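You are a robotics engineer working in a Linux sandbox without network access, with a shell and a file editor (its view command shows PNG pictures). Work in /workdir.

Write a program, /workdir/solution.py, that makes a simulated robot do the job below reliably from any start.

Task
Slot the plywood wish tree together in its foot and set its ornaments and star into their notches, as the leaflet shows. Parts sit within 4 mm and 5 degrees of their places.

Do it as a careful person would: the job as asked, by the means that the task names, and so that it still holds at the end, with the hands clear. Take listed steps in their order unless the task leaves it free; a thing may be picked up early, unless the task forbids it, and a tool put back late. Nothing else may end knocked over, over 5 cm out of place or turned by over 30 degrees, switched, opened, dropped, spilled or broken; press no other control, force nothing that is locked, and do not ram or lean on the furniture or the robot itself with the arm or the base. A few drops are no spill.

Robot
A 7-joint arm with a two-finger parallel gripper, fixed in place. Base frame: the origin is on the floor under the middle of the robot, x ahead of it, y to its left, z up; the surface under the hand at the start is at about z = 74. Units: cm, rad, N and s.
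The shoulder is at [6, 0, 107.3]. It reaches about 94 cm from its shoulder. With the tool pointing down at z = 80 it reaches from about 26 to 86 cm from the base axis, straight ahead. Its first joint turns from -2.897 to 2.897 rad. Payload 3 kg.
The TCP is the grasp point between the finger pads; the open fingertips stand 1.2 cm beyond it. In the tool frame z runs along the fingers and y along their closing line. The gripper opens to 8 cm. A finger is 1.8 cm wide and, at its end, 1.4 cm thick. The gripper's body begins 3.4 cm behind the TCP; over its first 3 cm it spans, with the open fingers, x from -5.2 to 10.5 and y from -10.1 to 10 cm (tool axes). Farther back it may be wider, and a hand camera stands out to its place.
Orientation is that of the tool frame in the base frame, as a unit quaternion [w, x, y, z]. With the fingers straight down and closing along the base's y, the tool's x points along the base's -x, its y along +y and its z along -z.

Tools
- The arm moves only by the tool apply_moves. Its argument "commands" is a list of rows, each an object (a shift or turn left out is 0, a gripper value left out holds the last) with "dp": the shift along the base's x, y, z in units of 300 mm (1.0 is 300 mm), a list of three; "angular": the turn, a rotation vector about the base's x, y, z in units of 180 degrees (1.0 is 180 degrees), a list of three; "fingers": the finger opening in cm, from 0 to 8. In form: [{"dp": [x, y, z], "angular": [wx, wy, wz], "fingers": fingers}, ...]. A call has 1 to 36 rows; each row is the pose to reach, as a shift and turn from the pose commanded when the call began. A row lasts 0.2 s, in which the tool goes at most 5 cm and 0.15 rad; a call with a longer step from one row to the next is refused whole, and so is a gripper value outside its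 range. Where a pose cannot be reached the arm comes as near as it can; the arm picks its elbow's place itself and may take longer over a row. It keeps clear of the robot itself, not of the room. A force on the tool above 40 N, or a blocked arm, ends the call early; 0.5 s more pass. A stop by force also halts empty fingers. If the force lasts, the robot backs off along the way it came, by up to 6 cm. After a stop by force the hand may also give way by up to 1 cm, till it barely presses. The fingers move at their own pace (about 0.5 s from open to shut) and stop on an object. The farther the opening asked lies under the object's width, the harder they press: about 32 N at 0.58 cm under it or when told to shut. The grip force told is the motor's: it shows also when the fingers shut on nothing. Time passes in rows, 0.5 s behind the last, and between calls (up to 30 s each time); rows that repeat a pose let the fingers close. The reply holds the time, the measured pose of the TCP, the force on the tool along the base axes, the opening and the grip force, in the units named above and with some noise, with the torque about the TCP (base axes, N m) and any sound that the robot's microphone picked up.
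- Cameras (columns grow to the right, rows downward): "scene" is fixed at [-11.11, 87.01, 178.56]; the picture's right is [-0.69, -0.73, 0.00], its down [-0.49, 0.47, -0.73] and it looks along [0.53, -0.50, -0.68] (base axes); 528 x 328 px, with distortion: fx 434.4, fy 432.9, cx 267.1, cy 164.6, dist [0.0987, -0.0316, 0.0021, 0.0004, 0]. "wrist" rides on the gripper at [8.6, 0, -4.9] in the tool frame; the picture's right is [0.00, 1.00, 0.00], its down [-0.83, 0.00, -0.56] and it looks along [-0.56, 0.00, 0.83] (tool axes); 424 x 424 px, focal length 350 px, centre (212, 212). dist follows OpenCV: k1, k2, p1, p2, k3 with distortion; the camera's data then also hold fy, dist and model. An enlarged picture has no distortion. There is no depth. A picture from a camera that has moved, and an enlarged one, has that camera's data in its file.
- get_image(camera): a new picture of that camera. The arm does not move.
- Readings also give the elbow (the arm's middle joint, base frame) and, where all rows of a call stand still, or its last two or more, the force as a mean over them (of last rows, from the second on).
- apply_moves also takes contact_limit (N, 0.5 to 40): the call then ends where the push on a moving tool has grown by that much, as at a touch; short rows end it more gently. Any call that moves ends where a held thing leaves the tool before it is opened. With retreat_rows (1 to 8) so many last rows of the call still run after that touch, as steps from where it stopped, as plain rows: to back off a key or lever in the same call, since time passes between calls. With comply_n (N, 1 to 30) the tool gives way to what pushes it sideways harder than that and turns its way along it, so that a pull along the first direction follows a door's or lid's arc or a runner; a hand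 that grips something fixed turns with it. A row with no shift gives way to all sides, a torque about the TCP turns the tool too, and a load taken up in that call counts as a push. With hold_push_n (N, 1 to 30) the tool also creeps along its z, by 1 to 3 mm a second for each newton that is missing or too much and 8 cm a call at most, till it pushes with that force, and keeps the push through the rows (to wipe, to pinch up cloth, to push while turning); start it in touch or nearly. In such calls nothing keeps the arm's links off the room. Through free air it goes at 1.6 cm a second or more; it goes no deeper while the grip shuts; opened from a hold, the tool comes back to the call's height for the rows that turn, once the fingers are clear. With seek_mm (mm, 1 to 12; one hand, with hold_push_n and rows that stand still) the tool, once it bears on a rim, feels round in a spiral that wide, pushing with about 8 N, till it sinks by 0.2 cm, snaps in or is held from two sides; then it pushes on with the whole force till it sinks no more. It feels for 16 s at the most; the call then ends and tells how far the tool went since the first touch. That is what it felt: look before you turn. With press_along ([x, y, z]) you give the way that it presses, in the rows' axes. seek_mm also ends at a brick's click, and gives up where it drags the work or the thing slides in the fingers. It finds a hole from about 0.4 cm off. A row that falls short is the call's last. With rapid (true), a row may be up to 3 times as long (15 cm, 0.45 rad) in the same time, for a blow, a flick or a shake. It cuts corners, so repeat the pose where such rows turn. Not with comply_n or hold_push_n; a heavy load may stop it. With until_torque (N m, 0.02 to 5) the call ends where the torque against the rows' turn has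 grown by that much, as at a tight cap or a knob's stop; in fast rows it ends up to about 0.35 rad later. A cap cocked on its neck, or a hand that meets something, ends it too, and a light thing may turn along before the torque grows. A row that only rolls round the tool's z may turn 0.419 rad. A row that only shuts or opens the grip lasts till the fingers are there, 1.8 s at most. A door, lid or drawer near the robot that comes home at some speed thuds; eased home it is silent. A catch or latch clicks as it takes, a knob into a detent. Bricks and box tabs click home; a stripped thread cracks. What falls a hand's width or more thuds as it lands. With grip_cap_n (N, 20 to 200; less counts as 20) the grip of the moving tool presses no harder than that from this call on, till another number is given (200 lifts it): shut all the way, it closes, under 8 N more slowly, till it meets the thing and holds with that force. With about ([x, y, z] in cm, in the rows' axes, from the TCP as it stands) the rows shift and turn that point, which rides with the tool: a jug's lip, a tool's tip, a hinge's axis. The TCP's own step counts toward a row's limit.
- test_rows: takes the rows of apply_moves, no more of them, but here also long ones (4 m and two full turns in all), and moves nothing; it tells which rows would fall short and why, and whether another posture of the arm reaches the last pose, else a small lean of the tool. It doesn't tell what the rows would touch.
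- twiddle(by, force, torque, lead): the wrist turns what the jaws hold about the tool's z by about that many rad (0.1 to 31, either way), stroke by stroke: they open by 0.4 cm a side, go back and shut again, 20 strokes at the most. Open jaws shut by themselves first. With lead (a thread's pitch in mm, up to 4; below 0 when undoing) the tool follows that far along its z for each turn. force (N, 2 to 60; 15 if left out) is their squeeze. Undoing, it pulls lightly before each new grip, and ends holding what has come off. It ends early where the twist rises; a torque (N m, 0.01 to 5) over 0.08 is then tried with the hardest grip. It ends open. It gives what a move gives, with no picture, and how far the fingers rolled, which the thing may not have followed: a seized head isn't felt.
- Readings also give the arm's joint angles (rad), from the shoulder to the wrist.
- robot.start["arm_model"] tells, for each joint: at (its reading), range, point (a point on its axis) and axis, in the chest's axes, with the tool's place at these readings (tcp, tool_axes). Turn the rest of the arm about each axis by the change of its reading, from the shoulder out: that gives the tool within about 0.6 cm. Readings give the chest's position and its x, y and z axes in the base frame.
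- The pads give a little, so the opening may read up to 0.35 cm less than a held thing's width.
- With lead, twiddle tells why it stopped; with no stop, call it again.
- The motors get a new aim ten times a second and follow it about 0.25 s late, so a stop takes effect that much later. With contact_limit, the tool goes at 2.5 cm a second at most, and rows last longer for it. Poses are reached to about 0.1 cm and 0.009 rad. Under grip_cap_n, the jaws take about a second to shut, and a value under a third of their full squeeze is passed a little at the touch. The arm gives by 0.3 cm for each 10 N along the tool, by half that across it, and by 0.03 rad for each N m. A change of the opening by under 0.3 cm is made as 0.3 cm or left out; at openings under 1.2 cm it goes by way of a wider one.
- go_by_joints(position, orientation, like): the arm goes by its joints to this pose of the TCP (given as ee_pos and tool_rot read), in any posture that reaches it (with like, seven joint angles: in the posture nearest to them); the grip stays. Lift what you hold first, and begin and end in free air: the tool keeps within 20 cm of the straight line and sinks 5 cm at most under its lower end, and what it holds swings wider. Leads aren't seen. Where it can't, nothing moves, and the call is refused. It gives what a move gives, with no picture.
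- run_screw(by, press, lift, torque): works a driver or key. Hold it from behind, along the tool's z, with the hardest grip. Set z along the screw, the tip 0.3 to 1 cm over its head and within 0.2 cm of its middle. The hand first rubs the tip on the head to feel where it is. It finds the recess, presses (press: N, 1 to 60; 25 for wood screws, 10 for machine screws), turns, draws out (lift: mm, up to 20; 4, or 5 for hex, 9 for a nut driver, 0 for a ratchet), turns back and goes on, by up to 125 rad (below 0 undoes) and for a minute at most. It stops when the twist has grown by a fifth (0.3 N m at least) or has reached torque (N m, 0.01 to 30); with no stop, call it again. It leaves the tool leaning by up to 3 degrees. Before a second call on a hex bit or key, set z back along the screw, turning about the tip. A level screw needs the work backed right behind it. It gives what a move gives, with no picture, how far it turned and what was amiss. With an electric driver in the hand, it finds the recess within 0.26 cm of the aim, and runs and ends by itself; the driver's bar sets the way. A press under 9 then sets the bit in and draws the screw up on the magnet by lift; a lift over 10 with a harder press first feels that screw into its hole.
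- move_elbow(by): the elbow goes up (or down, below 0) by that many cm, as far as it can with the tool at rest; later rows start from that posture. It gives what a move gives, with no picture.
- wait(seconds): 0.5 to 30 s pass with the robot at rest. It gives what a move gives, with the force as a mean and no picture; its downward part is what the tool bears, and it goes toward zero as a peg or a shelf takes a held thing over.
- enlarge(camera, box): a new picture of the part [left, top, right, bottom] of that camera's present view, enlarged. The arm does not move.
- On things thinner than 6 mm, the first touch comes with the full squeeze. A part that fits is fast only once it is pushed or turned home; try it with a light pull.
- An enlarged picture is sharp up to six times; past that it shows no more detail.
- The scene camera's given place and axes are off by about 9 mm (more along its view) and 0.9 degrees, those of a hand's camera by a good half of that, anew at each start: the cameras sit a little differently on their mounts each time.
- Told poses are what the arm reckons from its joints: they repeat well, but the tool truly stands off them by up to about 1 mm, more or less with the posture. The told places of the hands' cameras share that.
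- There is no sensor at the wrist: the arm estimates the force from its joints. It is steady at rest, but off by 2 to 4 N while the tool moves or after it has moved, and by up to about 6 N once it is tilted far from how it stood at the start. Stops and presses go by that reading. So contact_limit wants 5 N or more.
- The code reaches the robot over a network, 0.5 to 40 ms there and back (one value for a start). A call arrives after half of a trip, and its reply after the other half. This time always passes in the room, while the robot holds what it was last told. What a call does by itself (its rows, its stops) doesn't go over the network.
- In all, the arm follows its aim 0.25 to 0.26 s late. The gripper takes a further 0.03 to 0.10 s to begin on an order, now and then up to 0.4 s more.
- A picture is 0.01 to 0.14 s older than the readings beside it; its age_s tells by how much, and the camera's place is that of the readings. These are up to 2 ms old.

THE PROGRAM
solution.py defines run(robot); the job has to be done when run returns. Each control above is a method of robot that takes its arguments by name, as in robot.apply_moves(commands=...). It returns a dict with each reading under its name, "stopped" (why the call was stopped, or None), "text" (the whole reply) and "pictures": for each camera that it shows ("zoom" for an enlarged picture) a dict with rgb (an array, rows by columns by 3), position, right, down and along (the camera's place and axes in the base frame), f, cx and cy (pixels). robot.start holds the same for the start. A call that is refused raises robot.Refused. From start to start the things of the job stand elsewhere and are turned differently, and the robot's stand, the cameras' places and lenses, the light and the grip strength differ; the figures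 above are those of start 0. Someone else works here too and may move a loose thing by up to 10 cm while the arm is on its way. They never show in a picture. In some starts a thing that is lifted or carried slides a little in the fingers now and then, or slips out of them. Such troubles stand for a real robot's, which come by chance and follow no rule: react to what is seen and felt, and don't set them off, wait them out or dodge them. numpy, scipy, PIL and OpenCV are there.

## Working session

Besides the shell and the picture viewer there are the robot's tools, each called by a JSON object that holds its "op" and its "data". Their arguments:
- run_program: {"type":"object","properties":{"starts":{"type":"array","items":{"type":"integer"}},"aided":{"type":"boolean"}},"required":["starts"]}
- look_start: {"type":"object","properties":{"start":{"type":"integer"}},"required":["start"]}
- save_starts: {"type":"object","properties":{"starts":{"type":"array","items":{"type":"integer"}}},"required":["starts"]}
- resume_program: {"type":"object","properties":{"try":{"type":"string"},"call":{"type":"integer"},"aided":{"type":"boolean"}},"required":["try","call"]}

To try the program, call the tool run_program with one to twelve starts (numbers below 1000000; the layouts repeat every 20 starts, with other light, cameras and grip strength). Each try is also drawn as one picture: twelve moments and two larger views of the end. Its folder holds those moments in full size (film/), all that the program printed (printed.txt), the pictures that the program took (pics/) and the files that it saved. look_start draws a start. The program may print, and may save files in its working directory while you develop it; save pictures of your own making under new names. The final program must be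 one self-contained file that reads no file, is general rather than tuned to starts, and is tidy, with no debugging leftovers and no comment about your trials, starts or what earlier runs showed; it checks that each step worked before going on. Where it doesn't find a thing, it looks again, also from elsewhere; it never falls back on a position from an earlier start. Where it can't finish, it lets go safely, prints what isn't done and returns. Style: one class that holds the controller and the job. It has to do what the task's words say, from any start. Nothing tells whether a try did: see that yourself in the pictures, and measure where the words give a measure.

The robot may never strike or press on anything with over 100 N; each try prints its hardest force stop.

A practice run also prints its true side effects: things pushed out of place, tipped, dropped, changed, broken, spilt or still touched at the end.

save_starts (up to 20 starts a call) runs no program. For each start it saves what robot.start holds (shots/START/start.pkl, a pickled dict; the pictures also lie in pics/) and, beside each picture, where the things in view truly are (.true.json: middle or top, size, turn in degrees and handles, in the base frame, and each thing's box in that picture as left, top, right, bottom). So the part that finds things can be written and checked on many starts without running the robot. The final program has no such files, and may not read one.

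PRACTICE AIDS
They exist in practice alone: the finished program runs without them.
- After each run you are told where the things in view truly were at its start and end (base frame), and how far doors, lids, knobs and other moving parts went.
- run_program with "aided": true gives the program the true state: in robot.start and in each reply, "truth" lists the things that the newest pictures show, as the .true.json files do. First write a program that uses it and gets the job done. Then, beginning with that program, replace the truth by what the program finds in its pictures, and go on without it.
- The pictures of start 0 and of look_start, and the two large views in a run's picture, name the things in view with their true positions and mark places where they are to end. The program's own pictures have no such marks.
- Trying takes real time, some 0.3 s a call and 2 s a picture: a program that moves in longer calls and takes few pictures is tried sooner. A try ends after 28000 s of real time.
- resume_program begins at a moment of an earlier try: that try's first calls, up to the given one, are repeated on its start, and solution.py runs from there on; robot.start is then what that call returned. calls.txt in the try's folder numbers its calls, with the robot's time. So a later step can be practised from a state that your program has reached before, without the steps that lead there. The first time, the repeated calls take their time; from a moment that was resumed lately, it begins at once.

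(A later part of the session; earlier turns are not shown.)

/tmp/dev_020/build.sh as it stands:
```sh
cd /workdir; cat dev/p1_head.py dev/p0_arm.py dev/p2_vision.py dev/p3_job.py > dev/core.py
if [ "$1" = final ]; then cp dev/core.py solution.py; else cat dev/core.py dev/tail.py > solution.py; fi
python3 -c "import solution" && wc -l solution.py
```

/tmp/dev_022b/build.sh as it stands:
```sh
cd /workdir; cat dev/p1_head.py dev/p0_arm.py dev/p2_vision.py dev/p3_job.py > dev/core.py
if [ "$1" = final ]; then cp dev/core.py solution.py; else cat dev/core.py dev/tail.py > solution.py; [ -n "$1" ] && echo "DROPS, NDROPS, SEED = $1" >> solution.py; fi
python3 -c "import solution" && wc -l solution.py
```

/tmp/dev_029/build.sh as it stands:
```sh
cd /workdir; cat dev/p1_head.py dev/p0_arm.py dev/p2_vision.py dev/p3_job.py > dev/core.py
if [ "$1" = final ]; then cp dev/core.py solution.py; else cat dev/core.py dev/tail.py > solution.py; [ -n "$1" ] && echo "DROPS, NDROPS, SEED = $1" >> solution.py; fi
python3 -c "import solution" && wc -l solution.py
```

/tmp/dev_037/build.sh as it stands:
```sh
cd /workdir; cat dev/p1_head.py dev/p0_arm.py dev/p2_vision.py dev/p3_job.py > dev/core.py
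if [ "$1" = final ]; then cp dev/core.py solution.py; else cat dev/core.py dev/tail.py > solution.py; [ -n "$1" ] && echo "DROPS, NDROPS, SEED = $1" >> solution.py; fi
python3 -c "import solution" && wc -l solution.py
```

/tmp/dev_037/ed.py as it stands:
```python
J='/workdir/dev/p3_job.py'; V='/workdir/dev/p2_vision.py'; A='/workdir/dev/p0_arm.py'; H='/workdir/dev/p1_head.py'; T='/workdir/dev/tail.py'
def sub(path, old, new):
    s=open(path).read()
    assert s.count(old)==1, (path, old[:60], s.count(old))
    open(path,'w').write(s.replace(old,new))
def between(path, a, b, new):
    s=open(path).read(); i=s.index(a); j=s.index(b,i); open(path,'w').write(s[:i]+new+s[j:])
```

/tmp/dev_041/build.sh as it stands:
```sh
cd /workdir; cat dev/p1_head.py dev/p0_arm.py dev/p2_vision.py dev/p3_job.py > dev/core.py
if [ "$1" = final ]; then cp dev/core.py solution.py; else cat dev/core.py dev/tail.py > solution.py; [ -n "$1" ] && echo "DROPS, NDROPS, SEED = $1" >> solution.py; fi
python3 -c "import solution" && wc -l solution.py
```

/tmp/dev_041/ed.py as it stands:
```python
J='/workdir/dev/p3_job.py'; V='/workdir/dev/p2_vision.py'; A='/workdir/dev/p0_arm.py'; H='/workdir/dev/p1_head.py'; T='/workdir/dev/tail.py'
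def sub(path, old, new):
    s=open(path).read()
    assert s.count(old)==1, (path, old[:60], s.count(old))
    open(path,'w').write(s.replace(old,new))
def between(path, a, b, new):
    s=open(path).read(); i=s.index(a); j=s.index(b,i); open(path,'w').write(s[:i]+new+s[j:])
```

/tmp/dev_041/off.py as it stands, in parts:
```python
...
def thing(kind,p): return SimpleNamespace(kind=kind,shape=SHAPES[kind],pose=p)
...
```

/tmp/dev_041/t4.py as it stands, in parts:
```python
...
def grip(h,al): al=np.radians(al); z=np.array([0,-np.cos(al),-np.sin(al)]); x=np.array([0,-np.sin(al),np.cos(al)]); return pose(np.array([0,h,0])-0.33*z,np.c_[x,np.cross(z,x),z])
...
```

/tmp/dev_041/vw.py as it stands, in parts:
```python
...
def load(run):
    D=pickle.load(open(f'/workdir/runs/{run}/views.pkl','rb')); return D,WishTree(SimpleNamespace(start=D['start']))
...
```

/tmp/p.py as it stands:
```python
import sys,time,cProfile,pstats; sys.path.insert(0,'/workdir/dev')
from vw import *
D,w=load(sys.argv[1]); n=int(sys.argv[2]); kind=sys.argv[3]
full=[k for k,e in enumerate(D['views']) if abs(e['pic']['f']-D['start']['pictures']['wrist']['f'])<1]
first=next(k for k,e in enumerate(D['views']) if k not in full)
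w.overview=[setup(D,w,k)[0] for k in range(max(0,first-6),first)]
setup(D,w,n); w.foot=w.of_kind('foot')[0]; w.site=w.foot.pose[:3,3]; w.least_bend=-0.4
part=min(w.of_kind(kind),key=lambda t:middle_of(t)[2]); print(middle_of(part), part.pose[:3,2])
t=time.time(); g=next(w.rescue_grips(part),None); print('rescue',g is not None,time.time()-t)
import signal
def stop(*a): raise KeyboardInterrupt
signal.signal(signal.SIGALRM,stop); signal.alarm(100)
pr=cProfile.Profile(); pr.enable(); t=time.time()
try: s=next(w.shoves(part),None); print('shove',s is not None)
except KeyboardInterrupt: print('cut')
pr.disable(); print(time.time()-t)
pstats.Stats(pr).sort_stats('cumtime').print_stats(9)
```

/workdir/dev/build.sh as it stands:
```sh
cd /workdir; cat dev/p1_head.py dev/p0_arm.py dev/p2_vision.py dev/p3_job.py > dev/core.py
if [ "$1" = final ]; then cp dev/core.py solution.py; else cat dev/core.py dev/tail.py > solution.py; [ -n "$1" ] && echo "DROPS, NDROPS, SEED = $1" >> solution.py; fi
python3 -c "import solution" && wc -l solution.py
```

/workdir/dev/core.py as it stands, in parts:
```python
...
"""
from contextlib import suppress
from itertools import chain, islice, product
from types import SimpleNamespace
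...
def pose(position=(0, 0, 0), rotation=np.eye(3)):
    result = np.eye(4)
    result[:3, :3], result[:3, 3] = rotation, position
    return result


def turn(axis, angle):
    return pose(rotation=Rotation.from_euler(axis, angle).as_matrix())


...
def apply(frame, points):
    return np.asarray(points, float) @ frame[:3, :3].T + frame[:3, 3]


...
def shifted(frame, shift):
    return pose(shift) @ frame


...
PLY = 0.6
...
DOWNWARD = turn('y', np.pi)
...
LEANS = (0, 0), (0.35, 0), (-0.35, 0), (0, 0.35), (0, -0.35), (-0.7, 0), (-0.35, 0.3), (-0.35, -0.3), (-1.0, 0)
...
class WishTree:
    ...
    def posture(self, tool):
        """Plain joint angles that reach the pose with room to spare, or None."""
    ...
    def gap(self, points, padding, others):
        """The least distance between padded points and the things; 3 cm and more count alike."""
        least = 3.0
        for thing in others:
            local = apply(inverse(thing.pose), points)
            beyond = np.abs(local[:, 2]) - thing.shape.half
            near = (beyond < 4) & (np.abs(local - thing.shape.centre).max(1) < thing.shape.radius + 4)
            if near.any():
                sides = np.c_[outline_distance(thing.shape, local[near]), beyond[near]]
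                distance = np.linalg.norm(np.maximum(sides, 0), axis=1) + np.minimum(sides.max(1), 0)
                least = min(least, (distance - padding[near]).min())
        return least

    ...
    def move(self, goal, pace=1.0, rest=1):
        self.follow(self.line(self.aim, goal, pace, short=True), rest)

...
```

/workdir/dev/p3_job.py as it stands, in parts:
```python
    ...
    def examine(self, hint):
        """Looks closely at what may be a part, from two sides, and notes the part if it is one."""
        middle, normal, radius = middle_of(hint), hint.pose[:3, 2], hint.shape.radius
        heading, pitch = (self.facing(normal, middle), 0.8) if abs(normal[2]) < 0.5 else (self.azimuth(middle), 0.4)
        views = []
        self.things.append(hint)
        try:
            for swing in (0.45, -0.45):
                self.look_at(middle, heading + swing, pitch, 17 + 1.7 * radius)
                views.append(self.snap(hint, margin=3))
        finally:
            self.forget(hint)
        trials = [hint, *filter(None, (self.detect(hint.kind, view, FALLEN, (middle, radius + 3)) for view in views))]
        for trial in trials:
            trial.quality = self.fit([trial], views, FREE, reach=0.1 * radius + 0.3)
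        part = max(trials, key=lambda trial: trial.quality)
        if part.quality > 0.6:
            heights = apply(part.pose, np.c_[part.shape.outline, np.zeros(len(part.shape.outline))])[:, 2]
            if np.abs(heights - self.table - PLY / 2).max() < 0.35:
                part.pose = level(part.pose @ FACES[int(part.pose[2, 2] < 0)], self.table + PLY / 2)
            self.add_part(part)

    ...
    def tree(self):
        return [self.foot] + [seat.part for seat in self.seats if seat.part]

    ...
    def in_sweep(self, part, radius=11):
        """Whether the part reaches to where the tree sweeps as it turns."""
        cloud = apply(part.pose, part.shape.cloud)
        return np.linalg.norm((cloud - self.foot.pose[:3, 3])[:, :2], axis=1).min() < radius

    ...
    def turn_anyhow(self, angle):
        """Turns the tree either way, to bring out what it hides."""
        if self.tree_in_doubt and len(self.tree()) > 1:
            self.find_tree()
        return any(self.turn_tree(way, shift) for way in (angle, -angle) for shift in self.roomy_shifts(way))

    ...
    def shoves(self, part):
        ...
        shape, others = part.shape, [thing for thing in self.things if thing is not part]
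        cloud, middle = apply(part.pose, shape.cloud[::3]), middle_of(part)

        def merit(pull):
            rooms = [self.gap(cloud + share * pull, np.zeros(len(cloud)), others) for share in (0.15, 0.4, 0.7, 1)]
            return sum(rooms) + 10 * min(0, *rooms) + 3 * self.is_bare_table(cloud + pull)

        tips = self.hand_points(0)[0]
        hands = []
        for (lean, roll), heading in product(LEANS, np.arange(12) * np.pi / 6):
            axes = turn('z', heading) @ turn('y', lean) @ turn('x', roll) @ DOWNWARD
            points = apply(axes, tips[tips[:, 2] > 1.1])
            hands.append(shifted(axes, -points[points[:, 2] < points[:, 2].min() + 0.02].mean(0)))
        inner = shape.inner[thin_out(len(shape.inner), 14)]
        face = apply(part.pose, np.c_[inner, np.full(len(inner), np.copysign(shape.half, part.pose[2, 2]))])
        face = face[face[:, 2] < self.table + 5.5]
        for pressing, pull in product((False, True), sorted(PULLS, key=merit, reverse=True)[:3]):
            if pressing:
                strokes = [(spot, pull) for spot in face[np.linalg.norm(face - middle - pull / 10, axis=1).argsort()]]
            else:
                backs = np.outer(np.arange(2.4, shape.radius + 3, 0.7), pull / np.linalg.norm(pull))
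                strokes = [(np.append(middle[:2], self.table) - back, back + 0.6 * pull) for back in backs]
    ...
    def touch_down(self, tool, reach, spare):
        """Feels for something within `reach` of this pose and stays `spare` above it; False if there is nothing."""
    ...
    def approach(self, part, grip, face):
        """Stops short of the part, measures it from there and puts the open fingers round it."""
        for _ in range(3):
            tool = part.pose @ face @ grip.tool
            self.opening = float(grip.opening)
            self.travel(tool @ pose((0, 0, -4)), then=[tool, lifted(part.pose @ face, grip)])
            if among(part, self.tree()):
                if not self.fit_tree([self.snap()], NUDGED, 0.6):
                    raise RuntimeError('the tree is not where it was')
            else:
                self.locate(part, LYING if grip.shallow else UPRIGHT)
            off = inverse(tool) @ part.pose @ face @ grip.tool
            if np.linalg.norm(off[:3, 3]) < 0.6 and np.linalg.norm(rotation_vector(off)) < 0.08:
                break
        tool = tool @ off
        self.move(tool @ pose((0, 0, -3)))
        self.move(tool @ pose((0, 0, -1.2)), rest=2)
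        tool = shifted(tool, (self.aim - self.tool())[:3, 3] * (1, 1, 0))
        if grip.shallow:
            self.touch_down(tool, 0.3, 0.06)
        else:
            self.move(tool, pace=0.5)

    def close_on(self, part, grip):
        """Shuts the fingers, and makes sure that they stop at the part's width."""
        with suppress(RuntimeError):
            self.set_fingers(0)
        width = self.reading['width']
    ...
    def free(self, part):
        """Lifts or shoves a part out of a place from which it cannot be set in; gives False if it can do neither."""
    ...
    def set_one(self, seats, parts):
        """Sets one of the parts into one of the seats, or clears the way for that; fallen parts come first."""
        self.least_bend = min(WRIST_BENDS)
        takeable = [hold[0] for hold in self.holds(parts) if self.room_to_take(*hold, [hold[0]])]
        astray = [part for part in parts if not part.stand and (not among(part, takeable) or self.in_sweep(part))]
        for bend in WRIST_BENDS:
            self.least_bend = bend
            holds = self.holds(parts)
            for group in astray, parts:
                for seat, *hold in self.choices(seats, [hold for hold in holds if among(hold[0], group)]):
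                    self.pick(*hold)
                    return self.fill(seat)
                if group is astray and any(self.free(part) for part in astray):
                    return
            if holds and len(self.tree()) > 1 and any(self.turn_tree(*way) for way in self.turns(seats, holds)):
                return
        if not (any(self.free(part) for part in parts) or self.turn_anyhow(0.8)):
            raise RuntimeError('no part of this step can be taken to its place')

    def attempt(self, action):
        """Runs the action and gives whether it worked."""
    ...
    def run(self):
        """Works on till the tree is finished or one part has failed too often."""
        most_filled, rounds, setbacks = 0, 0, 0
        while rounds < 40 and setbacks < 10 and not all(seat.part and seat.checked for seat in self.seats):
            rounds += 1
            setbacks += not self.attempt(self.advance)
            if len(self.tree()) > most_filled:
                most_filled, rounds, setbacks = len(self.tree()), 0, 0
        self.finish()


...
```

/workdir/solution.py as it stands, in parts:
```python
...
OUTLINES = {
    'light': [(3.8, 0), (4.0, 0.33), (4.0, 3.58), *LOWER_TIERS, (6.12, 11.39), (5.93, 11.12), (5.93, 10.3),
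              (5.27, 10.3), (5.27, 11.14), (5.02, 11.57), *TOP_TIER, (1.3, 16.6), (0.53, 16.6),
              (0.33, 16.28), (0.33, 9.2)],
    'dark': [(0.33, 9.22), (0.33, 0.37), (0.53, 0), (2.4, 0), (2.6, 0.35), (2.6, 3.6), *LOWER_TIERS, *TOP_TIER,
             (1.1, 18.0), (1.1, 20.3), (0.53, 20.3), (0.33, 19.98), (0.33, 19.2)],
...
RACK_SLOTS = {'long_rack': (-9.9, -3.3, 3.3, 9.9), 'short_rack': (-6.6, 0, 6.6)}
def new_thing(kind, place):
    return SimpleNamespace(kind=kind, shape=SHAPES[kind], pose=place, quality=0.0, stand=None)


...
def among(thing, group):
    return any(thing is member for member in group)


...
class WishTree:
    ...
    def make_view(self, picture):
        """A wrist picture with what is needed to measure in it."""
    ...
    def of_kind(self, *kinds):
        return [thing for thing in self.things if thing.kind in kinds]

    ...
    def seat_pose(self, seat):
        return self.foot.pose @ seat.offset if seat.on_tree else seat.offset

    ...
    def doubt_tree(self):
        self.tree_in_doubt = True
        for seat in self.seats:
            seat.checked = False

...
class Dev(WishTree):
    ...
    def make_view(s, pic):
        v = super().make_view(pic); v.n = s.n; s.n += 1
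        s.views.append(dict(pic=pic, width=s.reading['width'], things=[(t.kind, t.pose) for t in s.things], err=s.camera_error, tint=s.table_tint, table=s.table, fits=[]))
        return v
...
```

```bash
cd /workdir && cat > /tmp/e.py <<'E'
from ed import *
sub(H, '''from contextlib import suppress
''', '''import time
from contextlib import suppress
''')
sub(A, '''            near = (beyond < 4) & (np.abs(local - thing.shape.centre).max(1) < thing.shape.radius + 4)
''', '''            near = (beyond < 4) & ((local - thing.shape.centre) ** 2 @ np.ones(3) < (thing.shape.radius + 4) ** 2)
''')
sub(J, '''        hands = []
        for (lean, roll), heading in product(LEANS, np.arange(12) * np.pi / 6):
            axes = turn('z', heading) @ turn('y', lean) @ turn('x', roll) @ DOWNWARD
            points = apply(axes, tips[tips[:, 2] > 1.1])
            hands.append(shifted(axes, -points[points[:, 2] < points[:, 2].min() + 0.02].mean(0)))
''', '''        nearest, hands = cloud[np.linalg.norm(cloud - self.shoulder, axis=1).argmin()], []
        for (lean, roll), heading in product(LEANS, np.arange(12) * np.pi / 6):
            axes = turn('z', heading) @ turn('y', lean) @ turn('x', roll) @ DOWNWARD
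            points = apply(axes, tips[tips[:, 2] > 1.1])
            hand = shifted(axes, -points[points[:, 2] < points[:, 2].min() + 0.02].mean(0))
            if any(self.posture(shifted(hand, spot)) is not None for spot in (middle, nearest)):
                hands.append(hand)
''')
sub(J, '''        self.move(tool @ pose((0, 0, -3)))
        self.move(tool @ pose((0, 0, -1.2)), rest=2)
        tool = shifted(tool, (self.aim - self.tool())[:3, 3] * (1, 1, 0))
        if grip.shallow:
            self.touch_down(tool, 0.3, 0.06)
        else:
            self.move(tool, pace=0.5)
''', '''        self.move(tool @ pose((0, 0, -3)))
        try:
            self.move(tool @ pose((0, 0, -1.2)), rest=2)
            tool = shifted(tool, (self.aim - self.tool())[:3, 3] * (1, 1, 0))
            if grip.shallow:
                self.touch_down(tool, 0.3, 0.06)
            else:
                self.move(tool, pace=0.5)
        except RuntimeError:
            self.move(self.aim @ pose((0, 0, -4)))
            raise
''')
sub(J, '''        if not (any(self.free(part) for part in parts) or self.turn_anyhow(0.8)):
''', '''        tree_matters = holds or any(self.in_sweep(part, 25) for part in parts)
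        if not (any(self.free(part) for part in parts) or tree_matters and self.turn_anyhow(0.8)):
''')
sub(J, '''        """Works on till the tree is finished or one part has failed too often."""
        most_filled, rounds, setbacks = 0, 0, 0
        while rounds < 40 and setbacks < 10 and not all(seat.part and seat.checked for seat in self.seats):
            rounds += 1
            setbacks += not self.attempt(self.advance)
            if len(self.tree()) > most_filled:
                most_filled, rounds, setbacks = len(self.tree()), 0, 0
''', '''        """Works on till the tree is finished, or one part has failed too often or taken too much thought."""
        most_filled, rounds, setbacks, since = 0, 0, 0, time.process_time()
        while (rounds < 40 and setbacks < 10 and time.process_time() - since < 1200
               and not all(seat.part and seat.checked for seat in self.seats)):
            rounds += 1
            setbacks += not self.attempt(self.advance)
            if len(self.tree()) > most_filled:
                most_filled, rounds, setbacks, since = len(self.tree()), 0, 0, time.process_time()
''')
E
PYTHONPATH=dev python3 /tmp/e.py && sh dev/build.sh && (python3 /tmp/p.py 042_start254 78 ball | head -4 > /tmp/o1 &
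python3 /tmp/p.py 042_start248 75 bell | head -4 > /tmp/o2; wait); cat /tmp/o1 /tmp/o2; sed -n '650,668p;1228,1244p' runs/042_start250/log.txt | grep -v " at \[" | cut -c1-120
```

```text
1936 solution.py
[77.75 74.94 74.31] [0. 0. 1.]
rescue False 3.933551549911499
shove False
8.12223744392395
[35.29 60.12 77.02] [-0. -0.  1.]
rescue False 0.3744966983795166
shove False
23.007439136505127
 893     ok foot+ v146 0.85 [48.14 61.57 75.28] d0.14 r1.2
 893     ok bell v147 0.99 [45.96 52.64 78.33] d0.03 r0.7
 893  >check_seat bell
 898     ok foot+ v148 0.73 [48.13 61.68 75.15] d0.15 r1.3
 898     ok bell v149 0.98 [50.42 70.59 78.23] d0.17 r1.0
 898  >check_seat ball
 910     ok foot+ v150 0.87 [48.26 61.53 75.16] d0.21 r0.7
 910     ok ball v151 1.00 [39.26 64.03 78.29] d0.19 r0.6
 910  >check_seat ball
 923   fit foot+ v152 0.77 [48.01 61.64 75.26] d0.27 r0.3
 923     ok ball v153 0.99 [57.02 59.09 78.34] d0.23 r0.3
 923  >pick parcel w4.3/-90 
 936   fit parcel v154 0.00 [-22.75  80.65  83.66] d4.74 r96.2
 936   !! pick the parcel is not where it was
 936  >search 
2272  >check_seat bell
2276     ok foot+ v349 0.76 [48.66 61.27 75.16] d0.14 r0.7
2276     ok bell v350 0.98 [51.5  70.04 78.22] d0.17 r1.1
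2276  >check_seat ball
2287     ok foot+ v351 0.83 [48.66 61.2  75.18] d0.10 r0.7
2287     ok ball v352 1.00 [39.92 64.3  78.3 ] d0.13 r0.7
2287  >check_seat ball
2300     ok foot+ v353 0.81 [48.56 61.23 75.23] d0.11 r0.2
2300     ok ball v354 0.99 [57.36 58.11 78.33] d0.20 r0.3
2300  >pick parcel w4.3/90 
2312   fit parcel v355 0.17 [-17.19  76.11  84.08] d2.07 r5.1
2312   !! pick the parcel is not where it was
```

```bash
cd /workdir && cat > /tmp/e.py <<'E'
from ed import *
sub(J, '''        if part.quality > 0.6:
            heights = apply(part.pose, np.c_[part.shape.outline, np.zeros(len(part.shape.outline))])[:, 2]
            if np.abs(heights - self.table - PLY / 2).max() < 0.35:
''', '''        rim = apply(part.pose, np.c_[part.shape.rim, np.zeros(len(part.shape.rim))])
        borne = rim[:, 2].min() < self.table + 3 or self.gap(rim, np.zeros(len(rim)), self.things) < 2
        if part.quality > 0.6 and borne:
            if np.abs(rim[:, 2] - self.table - PLY / 2).max() < 0.35:
''')
E
PYTHONPATH=dev python3 /tmp/e.py && sh dev/build.sh && cat dev/state.py | head -30; sed -n 465,494p runs/041_start243/log.txt | cut -c1-120; grep -n " 6[12][0-9]\.\| 61[0-9] " runs/041_start243/calls.txt | head -12 | cut -c1-150; head -3 runs/041_start243/calls.txt | cut -c1-150
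```

```text
1937 solution.py
import sys,time; sys.path.insert(0,'/workdir/dev')
from vw import *
def state(run):
    D,w=load(run); v,_=setup(D,w,len(D['views'])-1); w.things=[th(*t) for t in D['things']]; w.foot=w.of_kind('foot')[0]
    w.overview=[w.make_view(e['pic']) for e in D['views'][:12] if e['pic']['position'][2]>115]
    for s in w.seats:
        for t in w.of_kind(s.kind):
            if np.linalg.norm((w.seat_pose(s)-t.pose)[:3,3])<.3: s.part=t
    for t in w.things:
        if t.kind in OUTLINES and t.pose[2,1]>.98 and not among(t,w.tree()): t.stand=min(w.of_kind('holder',*RACK_SLOTS),key=lambda r:np.linalg.norm((r.pose-t.pose)[:2,3]))
    return w
if __name__=='__main__':
  for run in sys.argv[1:]:
    w=state(run); print(run,'foot',w.foot.pose[:3,3])
    for p in w.of_kind(*OUTLINES):
        if not p.stand and not among(p,w.tree()):
            t=time.time(); g=next(w.rescue_grips(p),None); t1=time.time(); d=next(w.shoves(p),None)
            print(p.kind,middle_of(p),'n',p.pose[:3,2],'holds',len(w.holds([p])),'rescue',g and g.width,'%.1fs'%(t1-t),'drag',d and (d[0][:3,3],d[0][:3,2],d[1],d[2]),'%.1fs'%(time.time()-t1))
 617   FORCED DROP parcel [ 51.3   33.71 100.08]
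 619     at [ 51.29  33.71 100.08] e [-0.01  0.    0.  ] [ 0 -1  0] F [0.2, -0.3, 2.5] w 0.0 
 619   !! insert the parcel slipped out of the fingers
 619  >search 
 623     at [ 43.17  28.81 103.9 ] e [-0.04  0.01 -0.08] [0 0 4] F [-0.7, 1.2, -0.5] w 0.0 q [ 0.74 -0.11 -0.09  2.26  0
 625     at [ 43.17  28.8  103.9 ] e [-0.04 -0.   -0.08] [0 0 4] F [-0.6, 1.3, -0.6] w 8.01 
 625     ok holder v96 0.99 [65.67 37.68 75.33] d0.10 r0.1
 625     ok long_rack+ v96 0.91 [51.18  8.93 74.83] d0.09 r0.1
 625     ok short_rack v96 0.99 [52.38 41.99 74.97] d0.21 r0.2
 630     at [ 49.95  24.27 103.96] e [-0.03 -0.02 -0.02] [ 0  0 -1] F [-2.0, 3.6, 1.5] w 8.01 q [ 0.69 -0.05 -0.15  2.19
 630     ok holder v97 1.00 [65.8  37.69 75.35] d0.12 r0.1
 630     ok long_rack+ v97 1.00 [51.23  8.92 74.99] d0.17 r0.2
 630     ok short_rack v97 0.99 [52.51 41.98 74.95] d0.13 r0.2
 638     at [ 42.54  37.25 103.91] e [ 0.01  0.02 -0.07] [0 3 0] F [1.4, 1.3, 0.2] w 8.01 q [ 0.74 -0.01  0.01  2.15  0.
 638     ok holder v98 1.00 [65.69 37.81 75.27] d0.18 r0.3
 638   fit long_rack+ v98 0.88 [51.17  9.   74.7 ] d0.30 r0.2
 638     ok short_rack v98 0.99 [52.36 42.13 74.95] d0.21 r0.2
 643     at [ 44.29   7.21 117.95] e [-0.02 -0.03 -0.08] [0 3 1] F [0.6, 1.7, 2.0] w 8.01 q [ 0.62 -0.64 -0.34  2.39 -0.
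 643   fit holder v99 0.98 [65.49 37.59 75.43] d0.34 r0.1
 643   fit holder v99 0.99 [ 66.35 -11.34  75.33] d0.28 r0.1
 643   fit long_rack+ v99 0.81 [50.97  8.93 74.95] d0.33 r0.2
 646     at [ 44.3    7.25 117.96] e [-0.01  0.01 -0.07] [-1 -1  1] F [0.0, 1.1, 1.0] w 8.01 
 646     ok holder v100 0.97 [65.55 37.54 75.48] d0.09 r0.1
 646     ok holder v100 0.99 [ 66.41 -11.35  75.36] d0.07 r0.1
 646     ok long_rack+ v100 0.79 [51.03  8.91 75.01] d0.08 r0.1
 646   fit short_rack v100 0.99 [52.32 41.87 75.06] d0.28 r0.1
 651     at [ 36.11  24.71 118.  ] e [-0.03 -0.01 -0.03] [-3 -1 -1] F [-0.3, 0.5, 0.8] w 8.01 q [ 0.86 -0.61 -0.14  2.39
 651     ok holder v101 0.99 [65.49 37.61 75.47] d0.09 r0.0
 651     ok long_rack+ v101 0.87 [51.03  8.92 75.05] d0.04 r0.2
 651     ok short_rack v101 0.99 [52.28 41.93 75.05] d0.07 r0.1
416:416 611.5 s apply_moves
417:417 611.6 s enlarge
418:418 612.8 s test_rows
419:419 613.9 s apply_moves
420:420 617.4 s apply_moves
421:421 619.1 s apply_moves
422:422 619.3 s test_rows
423:423 623.2 s apply_moves
424:424 624.9 s apply_moves
425:425 624.9 s get_image
426:426 626.1 s test_rows
427:427 629.6 s apply_moves
1 1.9 s apply_moves
2 2.0 s test_rows
3 3.3 s apply_moves
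```

```bash
cd /workdir && sh dev/build.sh && cat >> solution.py <<'E'
def run(robot):
    D = _pk.load(open('/workdir/runs/041_start243/views.pkl', 'rb'))
    class R:
        start = D['start']
        def __getattr__(s, k): return getattr(robot, k)
    d = Dev(R()); e = D['views'][96]
    d.reading = robot.start; d.aim = d.tool(); d.opening = 0.0
    d.camera_error, d.table, d.table_tint = e['err'], e['table'], e['tint']
    d.things = [new_thing(*t) for t in e['things']]; d.foot = d.of_kind('foot')[0]; d.site = d.foot.pose[:3, 3]
    d.overview = [d.make_view(v['pic']) for v in D['views'][:12] if v['pic']['position'][2] > 115]
    for s in d.seats:
        for t in d.of_kind(s.kind):
            if np.linalg.norm((d.seat_pose(s) - t.pose)[:3, 3]) < .3: s.part = t
    for t in d.things:
        if t.kind in OUTLINES and not among(t, d.tree()): t.stand = min(d.of_kind(*RACK_SLOTS), key=lambda r: np.linalg.norm((r.pose - t.pose)[:2, 3]))
    d.trouble_spot = np.array([51.3, 33.7, 97]); d.doubt_tree()
    try: d.run()
    except Exception: print(_tb.format_exc())
E
```

```text
1937 solution.py
```

{"op": "resume_program", "data": {"try": "041_start243", "call": 421}}

```text
start 243: the program ran to its end; ended at 2042 s after 843 calls; force stops 0; side effects: none; picture: runs/043_start243/film.png
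truly, at the start (base frame, cm): tree foot middle [70.3, 11.6, 75.3], turned -179.0 degrees; light green tree panel middle [65.8, 37.7, 83.1], turned -87.0 degrees; dark green tree panel middle [66.6, -11.5, 84.9], turned -93.0 degrees; ball ornament middle [55.8, 47.7, 76.9], turned -120.0 degrees; bell ornament middle [52.5, 42.0, 76.9], turned -120.0 degrees; parcel ornament middle [49.2, 36.3, 76.9], turned -120.0 degrees; parcel ornament middle [53.1, 18.6, 76.9], turned -101.0 degrees; star ornament middle [51.8, 12.1, 77.4], turned -101.0 degrees; ball ornament middle [50.5, 5.6, 76.9], turned -101.0 degrees; bell ornament middle [49.2, -0.8, 76.9], turned -101.0 degrees; ornament holder middle [51.2, 8.9, 74.8], turned -101.0 degrees; panel holder middle [66.6, -11.5, 75.2], turned -93.0 degrees
truly, at the end (base frame, cm): tree foot middle [65.8, 9.0, 75.3], turned -48.0 degrees; light green tree panel middle [65.8, 9.0, 83.3], turned 131.0 degrees; dark green tree panel middle [65.8, 9.0, 85.1], turned 41.0 degrees; ball ornament middle [71.8, 2.1, 80.5], turned -139.0 degrees; bell ornament middle [72.7, 15.1, 80.5], turned -49.0 degrees; parcel ornament middle [69.5, 4.9, 86.2], turned -139.0 degrees; parcel ornament middle [62.1, 13.2, 86.2], turned 42.0 degrees; star ornament middle [65.8, 9.0, 94.9], turned 131.0 degrees; ball ornament middle [59.7, 15.9, 80.5], turned 42.0 degrees; bell ornament middle [58.9, 2.9, 80.5], turned 130.0 degrees; ornament holder middle [51.2, 8.9, 74.8], turned -101.0 degrees
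setback: the star slipped out of the fingers
setback: the ball does not sit in its place
setback: the ball is not where it was
setback: the star slipped out of the fingers
the tree is finished
```

```bash
cd /workdir; grep -n "!!\|>pick\|>shove\|>turn_tree\|>put_down\|>examine" runs/043_start243/log.txt | cut -c1-110 | head -50; sh dev/build.sh final && cp solution.py /tmp/final_a.py && tail -5 solution.py && grep -n "open(\|pickle\|print(" solution.py; awk 'length>120' solution.py | wc -l; python3 -m pyflakes solution.py 2>&1 | head
```

```text
23: 650   >examine parcel
39: 673   >examine parcel
78: 745  >pick parcel w4.3/90 
91: 762  >put_down
124: 800   >examine parcel
132: 808  >turn_tree -0.52 
171: 897  >pick parcel w3.4/50 
232: 971  >turn_tree 1.05 
247:1028  >pick parcel w3.4/18 
316:1146  >pick star w5.7/-0 
327:1175   !! insert the star slipped out of the fingers
338:1185   >examine star
377:1254   !! check_seat the ball does not sit in its place
378:1254  >turn_tree -1.31 
393:1313  >pick ball w1.0/18 
396:1322   !! pick the ball is not where it was
403:1333   >examine ball
411:1342  >pick ball w4.2/36 
480:1451  >shove star   
490:1492   >examine star
536:1588  >pick star w5.7/116 
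549:1610  >put_down
570:1652   >examine star
578:1659  >turn_tree 0.79 
625:1765  >pick star w5.7/50 
640:1793   !! insert the star slipped out of the fingers
672:1834   >examine star
720:1950  >pick star w5.7/10 
1855 solution.py
        self.finish()


def run(robot):
    WishTree(robot).run()
1822:            print(f'setback: {trouble}')
1840:        print('not done: ' + ', '.join(left) if left else 'the tree is finished')
0
python3.13: No module named pyflakes
```

{"op": "run_program", "data": {"starts": [300,301,302,303,304,305,306,307,308,309,310,311]}}

```text
start 300: the program ran to its end; ended at 780 s after 568 calls; force stops 0; side effects: none; picture: runs/044_start300/film.png
truly, at the start (base frame, cm): tree foot middle [67.9, 20.7, 75.3], turned -4.0 degrees; light green tree panel middle [62.6, 51.1, 83.1], turned -70.0 degrees; dark green tree panel middle [64.0, -5.7, 84.9], turned -69.0 degrees; ball ornament middle [39.8, 40.1, 76.9], turned -52.0 degrees; bell ornament middle [43.9, 34.9, 76.9], turned -52.0 degrees; parcel ornament middle [48.0, 29.7, 76.9], turned -52.0 degrees; parcel ornament middle [52.8, 17.6, 76.9], turned -95.0 degrees; star ornament middle [52.2, 11.0, 77.4], turned -95.0 degrees; ball ornament middle [51.6, 4.4, 76.9], turned -95.0 degrees; bell ornament middle [50.9, -2.1, 76.9], turned -95.0 degrees; ornament holder middle [51.9, 7.7, 74.8], turned -95.0 degrees; ornament holder middle [43.9, 34.9, 74.8], turned -52.0 degrees; panel holder middle [64.0, -5.7, 75.2], turned -69.0 degrees
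truly, at the end (base frame, cm): tree foot middle [66.6, 20.5, 75.3], turned -151.0 degrees; light green tree panel middle [66.5, 20.5, 83.3], turned -151.0 degrees; dark green tree panel middle [66.5, 20.5, 85.1], turned 119.0 degrees; ball ornament middle [58.4, 16.1, 80.5], turned 119.0 degrees; bell ornament middle [62.1, 28.6, 80.5], turned 29.0 degrees; parcel ornament middle [71.4, 23.2, 86.2], turned -61.0 degrees; parcel ornament middle [61.6, 17.9, 86.2], turned -61.0 degrees; star ornament middle [66.5, 20.5, 94.9], turned 29.0 degrees; ball ornament middle [74.6, 24.9, 80.5], turned -61.0 degrees; ornament holder middle [51.9, 7.7, 74.8], turned -95.0 degrees
the tree is finished

start 301: the program ran to its end; ended at 763 s after 560 calls; force stops 0; side effects: none; picture: runs/044_start301/film.png
truly, at the start (base frame, cm): tree foot middle [52.7, 23.5, 75.3], turned 82.0 degrees; light green tree panel middle [72.8, 51.0, 83.1], turned -116.0 degrees; dark green tree panel middle [65.9, 8.3, 84.9], turned -88.0 degrees; ball ornament middle [59.7, 56.3, 76.9], turned -94.0 degrees; bell ornament middle [59.3, 49.8, 76.9], turned -94.0 degrees; parcel ornament middle [58.9, 43.2, 76.9], turned -94.0 degrees; parcel ornament middle [55.1, 9.3, 76.9], turned -99.0 degrees; star ornament middle [54.1, 2.8, 77.4], turned -99.0 degrees; ball ornament middle [53.0, -3.8, 76.9], turned -99.0 degrees; bell ornament middle [52.0, -10.3, 76.9], turned -99.0 degrees; ornament holder middle [53.6, -0.5, 74.8], turned -99.0 degrees; panel holder middle [65.9, 8.3, 75.2], turned -88.0 degrees
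truly, at the end (base frame, cm): tree foot middle [52.7, 24.9, 75.3], turned -22.0 degrees; light green tree panel middle [52.7, 24.9, 83.3], turned 158.0 degrees; dark green tree panel middle [52.7, 24.9, 85.1], turned -111.0 degrees; ball ornament middle [44.2, 28.4, 80.5], turned -112.0 degrees; bell ornament middle [49.4, 16.3, 80.5], turned -21.0 degrees; parcel ornament middle [57.9, 22.8, 86.2], turned 68.0 degrees; parcel ornament middle [47.5, 27.0, 86.2], turned 68.0 degrees; star ornament middle [52.7, 24.9, 94.9], turned -22.0 degrees; ball ornament middle [61.2, 21.4, 80.5], turned -112.0 degrees; bell ornament middle [56.0, 33.5, 80.5], turned -21.0 degrees
the tree is finished

start 302: the program ran to its end; ended at 852 s after 623 calls; force stops 0; side effects: none; picture: runs/044_start302/film.png
truly, at the start (base frame, cm): tree foot middle [71.5, 15.4, 75.3], turned 56.0 degrees; light green tree panel middle [68.4, 39.3, 83.1], turned -78.0 degrees; dark green tree panel middle [69.1, -4.6, 84.9], turned -128.0 degrees; ball ornament middle [50.9, 39.3, 76.9], turned -78.0 degrees; bell ornament middle [52.2, 32.8, 76.9], turned -78.0 degrees; parcel ornament middle [53.5, 26.3, 76.9], turned -78.0 degrees; parcel ornament middle [54.0, 12.5, 76.9], turned -89.0 degrees; star ornament middle [54.0, 5.9, 77.4], turned -89.0 degrees; ball ornament middle [54.1, -0.7, 76.9], turned -89.0 degrees; bell ornament middle [54.2, -7.3, 76.9], turned -89.0 degrees
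truly, at the end (base frame, cm): tree foot middle [71.5, 15.2, 75.3], turned -33.0 degrees; light green tree panel middle [71.5, 15.2, 83.3], turned 147.0 degrees; dark green tree panel middle [71.5, 15.2, 85.1], turned -123.0 degrees; ball ornament middle [63.9, 20.3, 80.5], turned 56.0 degrees; bell ornament middle [76.6, 22.9, 80.5], turned -33.0 degrees; parcel ornament middle [76.2, 12.1, 86.2], turned -124.0 degrees; parcel ornament middle [66.9, 18.3, 86.2], turned 56.0 degrees; star ornament middle [71.5, 15.2, 94.9], turned -34.0 degrees; ball ornament middle [79.2, 10.1, 80.5], turned -124.0 degrees; bell ornament middle [66.4, 7.5, 80.5], turned 147.0 degrees; ornament holder middle [54.0, 2.6, 74.8], turned -89.0 degrees
setback: the ball does not sit in its place
the tree is finished

start 303: the program ran to its end; ended at 843 s after 585 calls; force stops 0; side effects: none; picture: runs/044_start303/film.png
truly, at the start (base frame, cm): tree foot middle [70.2, 11.6, 75.3], turned -179.0 degrees; light green tree panel middle [65.8, 37.7, 83.1], turned -87.0 degrees; dark green tree panel middle [66.6, -11.5, 84.9], turned -93.0 degrees; ball ornament middle [55.8, 47.7, 76.9], turned -120.0 degrees; bell ornament middle [52.5, 42.0, 76.9], turned -120.0 degrees; parcel ornament middle [49.2, 36.3, 76.9], turned -120.0 degrees; parcel ornament middle [53.1, 18.6, 76.9], turned -101.0 degrees; star ornament middle [51.8, 12.1, 77.4], turned -101.0 degrees; ball ornament middle [50.5, 5.7, 76.9], turned -101.0 degrees; bell ornament middle [49.2, -0.8, 76.9], turned -101.0 degrees; ornament holder middle [52.5, 42.0, 74.8], turned -120.0 degrees; ornament holder middle [51.2, 8.9, 74.8], turned -101.0 degrees; panel holder middle [65.8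, 37.7, 75.2], turned -87.0 degrees
truly, at the end (base frame, cm): tree foot middle [69.6, 11.4, 75.3], turned -76.0 degrees; light green tree panel middle [69.7, 11.3, 83.3], turned 104.0 degrees; dark green tree panel middle [69.7, 11.4, 85.1], turned 13.0 degrees; ball ornament middle [71.8, 2.4, 80.5], turned -168.0 degrees; bell ornament middle [78.7, 13.4, 80.5], turned -77.0 degrees; parcel ornament middle [70.9, 5.9, 86.2], turned 14.0 degrees; parcel ornament middle [68.4, 16.8, 86.2], turned 13.0 degrees; star ornament middle [69.7, 11.3, 94.9], turned -77.0 degrees; ball ornament middle [67.4, 20.2, 80.5], turned 14.0 degrees; bell ornament middle [60.7, 9.3, 80.5], turned 103.0 degrees; ornament holder middle [51.2, 8.9, 74.8], turned -101.0 degrees
the tree is finished

start 304: the program ran to its end; ended at 782 s after 563 calls; force stops 0; side effects: none; picture: runs/044_start304/film.png
truly, at the start (base frame, cm): tree foot middle [42.1, 67.0, 75.3], turned 37.0 degrees; light green tree panel middle [29.0, 85.0, 83.1], turned -56.0 degrees; dark green tree panel middle [57.6, 44.8, 84.9], turned -50.0 degrees; ball ornament middle [12.8, 67.3, 76.9], turned -41.0 degrees; bell ornament middle [17.8, 63.0, 76.9], turned -41.0 degrees; parcel ornament middle [22.8, 58.7, 76.9], turned -41.0 degrees; parcel ornament middle [35.7, 42.9, 76.9], turned -64.0 degrees; star ornament middle [38.6, 37.0, 77.4], turned -64.0 degrees; ball ornament middle [41.4, 31.0, 76.9], turned -64.0 degrees; bell ornament middle [44.3, 25.1, 76.9], turned -64.0 degrees; ornament holder middle [40.0, 34.0, 74.8], turned -64.0 degrees
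truly, at the end (base frame, cm): tree foot middle [42.0, 67.2, 75.3], turned 141.0 degrees; light green tree panel middle [42.0, 67.2, 83.3], turned 142.0 degrees; dark green tree panel middle [42.0, 67.2, 85.1], turned 51.0 degrees; ball ornament middle [49.2, 61.5, 80.5], turned 52.0 degrees; bell ornament middle [47.8, 74.3, 80.5], turned 142.0 degrees; parcel ornament middle [46.4, 63.8, 86.2], turned -129.0 degrees; parcel ornament middle [37.6, 70.6, 86.2], turned 52.0 degrees; star ornament middle [42.0, 67.2, 94.9], turned -39.0 degrees; ball ornament middle [34.7, 72.9, 80.5], turned 52.0 degrees; bell ornament middle [36.3, 60.0, 80.5], turned 141.0 degrees
the tree is finished

start 305: the program ran to its end; ended at 775 s after 566 calls; force stops 0; side effects: none; picture: runs/044_start305/film.png
truly, at the start (base frame, cm): tree foot middle [71.7, 12.2, 75.3], turned 150.0 degrees; light green tree panel middle [72.1, 40.8, 83.1], turned -101.0 degrees; dark green tree panel middle [69.9, -17.5, 84.9], turned -124.0 degrees; ball ornament middle [51.1, 36.4, 76.9], turned -97.0 degrees; bell ornament middle [50.3, 29.9, 76.9], turned -97.0 degrees; parcel ornament middle [49.4, 23.4, 76.9], turned -97.0 degrees; parcel ornament middle [51.5, 11.8, 76.9], turned -88.0 degrees; star ornament middle [51.7, 5.2, 77.4], turned -88.0 degrees; ball ornament middle [51.9, -1.4, 76.9], turned -88.0 degrees; bell ornament middle [52.2, -8.0, 76.9], turned -88.0 degrees; ornament holder middle [50.3, 29.9, 74.8], turned -97.0 degrees
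truly, at the end (base frame, cm): tree foot middle [71.9, 11.8, 75.3], turned -41.0 degrees; light green tree panel middle [71.9, 11.8, 83.3], turned 139.0 degrees; dark green tree panel middle [71.9, 11.8, 85.1], turned 48.0 degrees; ball ornament middle [78.8, 5.8, 80.5], turned 49.0 degrees; bell ornament middle [78.0, 18.6, 80.5], turned -42.0 degrees; parcel ornament middle [67.6, 15.4, 86.2], turned 49.0 degrees; parcel ornament middle [76.1, 8.1, 86.2], turned -131.0 degrees; star ornament middle [71.9, 11.8, 94.9], turned -41.0 degrees; ball ornament middle [64.9, 17.7, 80.5], turned 49.0 degrees; bell ornament middle [65.7, 5.0, 80.5], turned 138.0 degrees; ornament holder middle [51.8, 1.9, 74.8], turned -88.0 degrees
the tree is finished

start 306: the program ran to its end; ended at 920 s after 633 calls; force stops 0; side effects: none; picture: runs/044_start306/film.png
truly, at the start (base frame, cm): tree foot middle [50.4, 25.8, 75.3], turned -174.0 degrees; light green tree panel middle [66.3, 49.3, 83.1], turned -107.0 degrees; dark green tree panel middle [63.9, 4.2, 84.9], turned -75.0 degrees; ball ornament middle [54.9, 52.7, 76.9], turned -98.0 degrees; bell ornament middle [53.9, 46.2, 76.9], turned -98.0 degrees; parcel ornament middle [52.9, 39.7, 76.9], turned -98.0 degrees; parcel ornament middle [47.8, 10.3, 76.9], turned -94.0 degrees; star ornament middle [47.3, 3.7, 77.4], turned -94.0 degrees; ball ornament middle [46.8, -2.9, 76.9], turned -94.0 degrees; bell ornament middle [46.3, -9.4, 76.9], turned -94.0 degrees; ornament holder middle [47.1, 0.4, 74.8], turned -94.0 degrees
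truly, at the end (base frame, cm): tree foot middle [50.7, 25.5, 75.3], turned 138.0 degrees; light green tree panel middle [50.6, 25.5, 83.3], turned -42.0 degrees; dark green tree panel middle [50.7, 25.5, 85.1], turned -131.0 degrees; ball ornament middle [57.4, 19.3, 80.5], turned 48.0 degrees; bell ornament middle [44.7, 18.6, 80.5], turned -41.0 degrees; parcel ornament middle [46.5, 29.2, 86.2], turned -132.0 degrees; parcel ornament middle [54.8, 21.7, 86.2], turned -132.0 degrees; star ornament middle [50.7, 25.5, 94.9], turned -43.0 degrees; ball ornament middle [43.8, 31.7, 80.5], turned 48.0 degrees; bell ornament middle [56.7, 32.5, 80.5], turned -41.0 degrees
setback: the bell slipped out of the fingers
the tree is finished

start 307: the program ran to its end; ended at 976 s after 685 calls; force stops 0; side effects: none; picture: runs/044_start307/film.png
truly, at the start (base frame, cm): tree foot middle [71.9, 33.2, 75.3], turned -85.0 degrees; light green tree panel middle [69.6, 58.3, 83.1], turned -71.0 degrees; dark green tree panel middle [70.6, -0.4, 84.9], turned -96.0 degrees; ball ornament middle [57.1, 56.7, 76.9], turned -89.0 degrees; bell ornament middle [57.2, 50.1, 76.9], turned -89.0 degrees; parcel ornament middle [57.3, 43.5, 76.9], turned -89.0 degrees; parcel ornament middle [41.6, 28.1, 76.9], turned -70.0 degrees; star ornament middle [43.8, 21.8, 77.4], turned -70.0 degrees; ball ornament middle [46.0, 15.6, 76.9], turned -70.0 degrees; bell ornament middle [48.2, 9.4, 76.9], turned -70.0 degrees; ornament holder middle [44.9, 18.7, 74.8], turned -70.0 degrees; ornament holder middle [57.2, 50.1, 74.8], turned -89.0 degrees
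truly, at the end (base frame, cm): tree foot middle [70.3, 33.0, 75.3], turned 132.0 degrees; light green tree panel middle [70.3, 32.9, 83.3], turned 131.0 degrees; dark green tree panel middle [70.3, 33.0, 85.2], turned -138.0 degrees; ball ornament middle [64.3, 39.8, 80.5], turned -139.0 degrees; bell ornament middle [77.2, 39.2, 80.6], turned 131.0 degrees; parcel ornament middle [74.0, 28.7, 86.2], turned 41.0 degrees; parcel ornament middle [66.7, 37.1, 86.2], turned 41.0 degrees; star ornament middle [70.4, 32.9, 94.9], turned -49.0 degrees; ball ornament middle [76.4, 26.0, 80.5], turned -139.0 degrees; bell ornament middle [63.5, 26.8, 80.5], turned 132.0 degrees; ornament holder middle [44.9, 18.7, 74.8], turned -70.0 degrees
setback: the ball slipped out of the fingers
the tree is finished

start 308: the program ran to its end; ended at 776 s after 549 calls; force stops 0; side effects: none; picture: runs/044_start308/film.png
truly, at the start (base frame, cm): tree foot middle [37.2, 64.7, 75.3], turned -33.0 degrees; light green tree panel middle [23.2, 82.5, 83.1], turned -15.0 degrees; dark green tree panel middle [55.3, 46.1, 84.9], turned -49.0 degrees; ball ornament middle [6.3, 76.5, 76.9], turned -39.0 degrees; bell ornament middle [11.5, 72.4, 76.9], turned -39.0 degrees; parcel ornament middle [16.6, 68.2, 76.9], turned -39.0 degrees; parcel ornament middle [39.9, 47.7, 76.9], turned -47.0 degrees; star ornament middle [44.4, 42.9, 77.4], turned -47.0 degrees; ball ornament middle [49.0, 38.1, 76.9], turned -47.0 degrees; bell ornament middle [53.5, 33.4, 76.9], turned -47.0 degrees; ornament holder middle [11.5, 72.4, 74.8], turned -39.0 degrees
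truly, at the end (base frame, cm): tree foot middle [37.5, 64.8, 75.3], turned -51.0 degrees; light green tree panel middle [37.5, 64.8, 83.3], turned -50.0 degrees; dark green tree panel middle [37.5, 64.9, 85.1], turned 39.0 degrees; ball ornament middle [43.3, 57.8, 80.5], turned 40.0 degrees; bell ornament middle [30.4, 59.1, 80.5], turned -51.0 degrees; parcel ornament middle [33.9, 69.1, 86.2], turned -141.0 degrees; parcel ornament middle [41.0, 60.5, 86.2], turned -140.0 degrees; star ornament middle [37.5, 64.8, 94.9], turned -50.0 degrees; ball ornament middle [31.6, 71.9, 80.5], turned 40.0 degrees; bell ornament middle [44.7, 70.7, 80.5], turned -51.0 degrees
the tree is finished

start 309: the program ran to its end; ended at 769 s after 582 calls; force stops 0; side effects: none; picture: runs/044_start309/film.png
truly, at the start (base frame, cm): tree foot middle [45.7, 65.5, 75.3], turned -35.0 degrees; light green tree panel middle [32.9, 82.9, 83.1], turned -58.0 degrees; dark green tree panel middle [65.8, 47.0, 84.9], turned -69.0 degrees; ball ornament middle [18.4, 73.1, 76.9], turned -53.0 degrees; bell ornament middle [22.4, 67.9, 76.9], turned -53.0 degrees; parcel ornament middle [26.4, 62.6, 76.9], turned -53.0 degrees; parcel ornament middle [36.1, 44.7, 76.9], turned -44.0 degrees; star ornament middle [40.9, 40.2, 77.4], turned -44.0 degrees; ball ornament middle [45.6, 35.6, 76.9], turned -44.0 degrees; bell ornament middle [50.4, 31.0, 76.9], turned -44.0 degrees; ornament holder middle [43.2, 37.9, 74.8], turned -44.0 degrees
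truly, at the end (base frame, cm): tree foot middle [45.5, 65.5, 75.3], turned 133.0 degrees; light green tree panel middle [45.4, 65.6, 83.3], turned 134.0 degrees; dark green tree panel middle [45.5, 65.6, 85.2], turned 43.0 degrees; ball ornament middle [51.8, 59.0, 80.5], turned 44.0 degrees; bell ornament middle [52.2, 71.8, 80.6], turned 133.0 degrees; parcel ornament middle [41.6, 69.6, 86.2], turned -136.0 degrees; parcel ornament middle [49.3, 61.6, 86.2], turned -136.0 degrees; star ornament middle [45.4, 65.6, 94.9], turned -46.0 degrees; ball ornament middle [39.1, 72.2, 80.5], turned 45.0 degrees; bell ornament middle [38.8, 59.2, 80.5], turned 133.0 degrees
the tree is finished

start 310: the program ran to its end; ended at 805 s after 624 calls; force stops 0; side effects: none; picture: runs/044_start310/film.png
truly, at the start (base frame, cm): tree foot middle [48.3, 61.7, 75.3], turned -42.0 degrees; light green tree panel middle [31.2, 82.0, 83.1], turned -35.0 degrees; dark green tree panel middle [63.9, 42.9, 84.9], turned -9.0 degrees; ball ornament middle [12.4, 66.0, 76.9], turned -24.0 degrees; bell ornament middle [18.4, 63.3, 76.9], turned -24.0 degrees; parcel ornament middle [24.4, 60.6, 76.9], turned -24.0 degrees; parcel ornament middle [36.5, 42.2, 76.9], turned -24.0 degrees; star ornament middle [42.5, 39.4, 77.4], turned -24.0 degrees; ball ornament middle [48.5, 36.7, 76.9], turned -24.0 degrees; bell ornament middle [54.5, 34.0, 76.9], turned -24.0 degrees; ornament holder middle [18.4, 63.3, 74.8], turned -24.0 degrees
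truly, at the end (base frame, cm): tree foot middle [48.3, 62.0, 75.3], turned 178.0 degrees; light green tree panel middle [48.2, 62.0, 83.3], turned 177.0 degrees; dark green tree panel middle [48.3, 62.0, 85.1], turned -92.0 degrees; ball ornament middle [39.1, 62.5, 80.5], turned -93.0 degrees; bell ornament middle [48.6, 71.3, 80.5], turned 179.0 degrees; parcel ornament middle [53.8, 61.7, 86.2], turned -93.0 degrees; parcel ornament middle [42.7, 62.3, 86.2], turned 87.0 degrees; star ornament middle [48.2, 62.1, 94.9], turned -3.0 degrees; ball ornament middle [57.4, 61.5, 80.5], turned 87.0 degrees; bell ornament middle [48.0, 52.9, 80.5], turned -2.0 degrees
the tree is finished

start 311: the program ran to its end; ended at 776 s after 561 calls; force stops 0; side effects: none; picture: runs/044_start311/film.png
truly, at the start (base frame, cm): tree foot middle [50.6, 44.8, 75.3], turned 168.0 degrees; light green tree panel middle [62.0, 64.7, 83.1], turned -88.0 degrees; dark green tree panel middle [78.4, 19.0, 84.9], turned -87.0 degrees; ball ornament middle [51.8, 70.5, 76.9], turned -118.0 degrees; bell ornament middle [48.6, 64.7, 76.9], turned -118.0 degrees; parcel ornament middle [45.5, 58.9, 76.9], turned -118.0 degrees; parcel ornament middle [63.6, 31.0, 76.9], turned -117.0 degrees; star ornament middle [60.7, 25.1, 77.4], turned -117.0 degrees; ball ornament middle [57.7, 19.2, 76.9], turned -117.0 degrees; bell ornament middle [54.7, 13.3, 76.9], turned -117.0 degrees
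truly, at the end (base frame, cm): tree foot middle [50.7, 44.8, 75.3], turned 52.0 degrees; light green tree panel middle [50.7, 44.8, 83.3], turned -127.0 degrees; dark green tree panel middle [50.7, 44.8, 85.1], turned 142.0 degrees; ball ornament middle [56.2, 52.2, 80.5], turned 143.0 degrees; bell ornament middle [43.5, 50.5, 80.5], turned 51.0 degrees; parcel ornament middle [47.4, 40.3, 86.2], turned -37.0 degrees; parcel ornament middle [54.1, 49.3, 86.2], turned 143.0 degrees; star ornament middle [50.7, 44.9, 94.9], turned 53.0 degrees; ball ornament middle [45.2, 37.5, 80.5], turned -37.0 degrees; bell ornament middle [57.9, 39.1, 80.5], turned -128.0 degrees
the tree is finished
```

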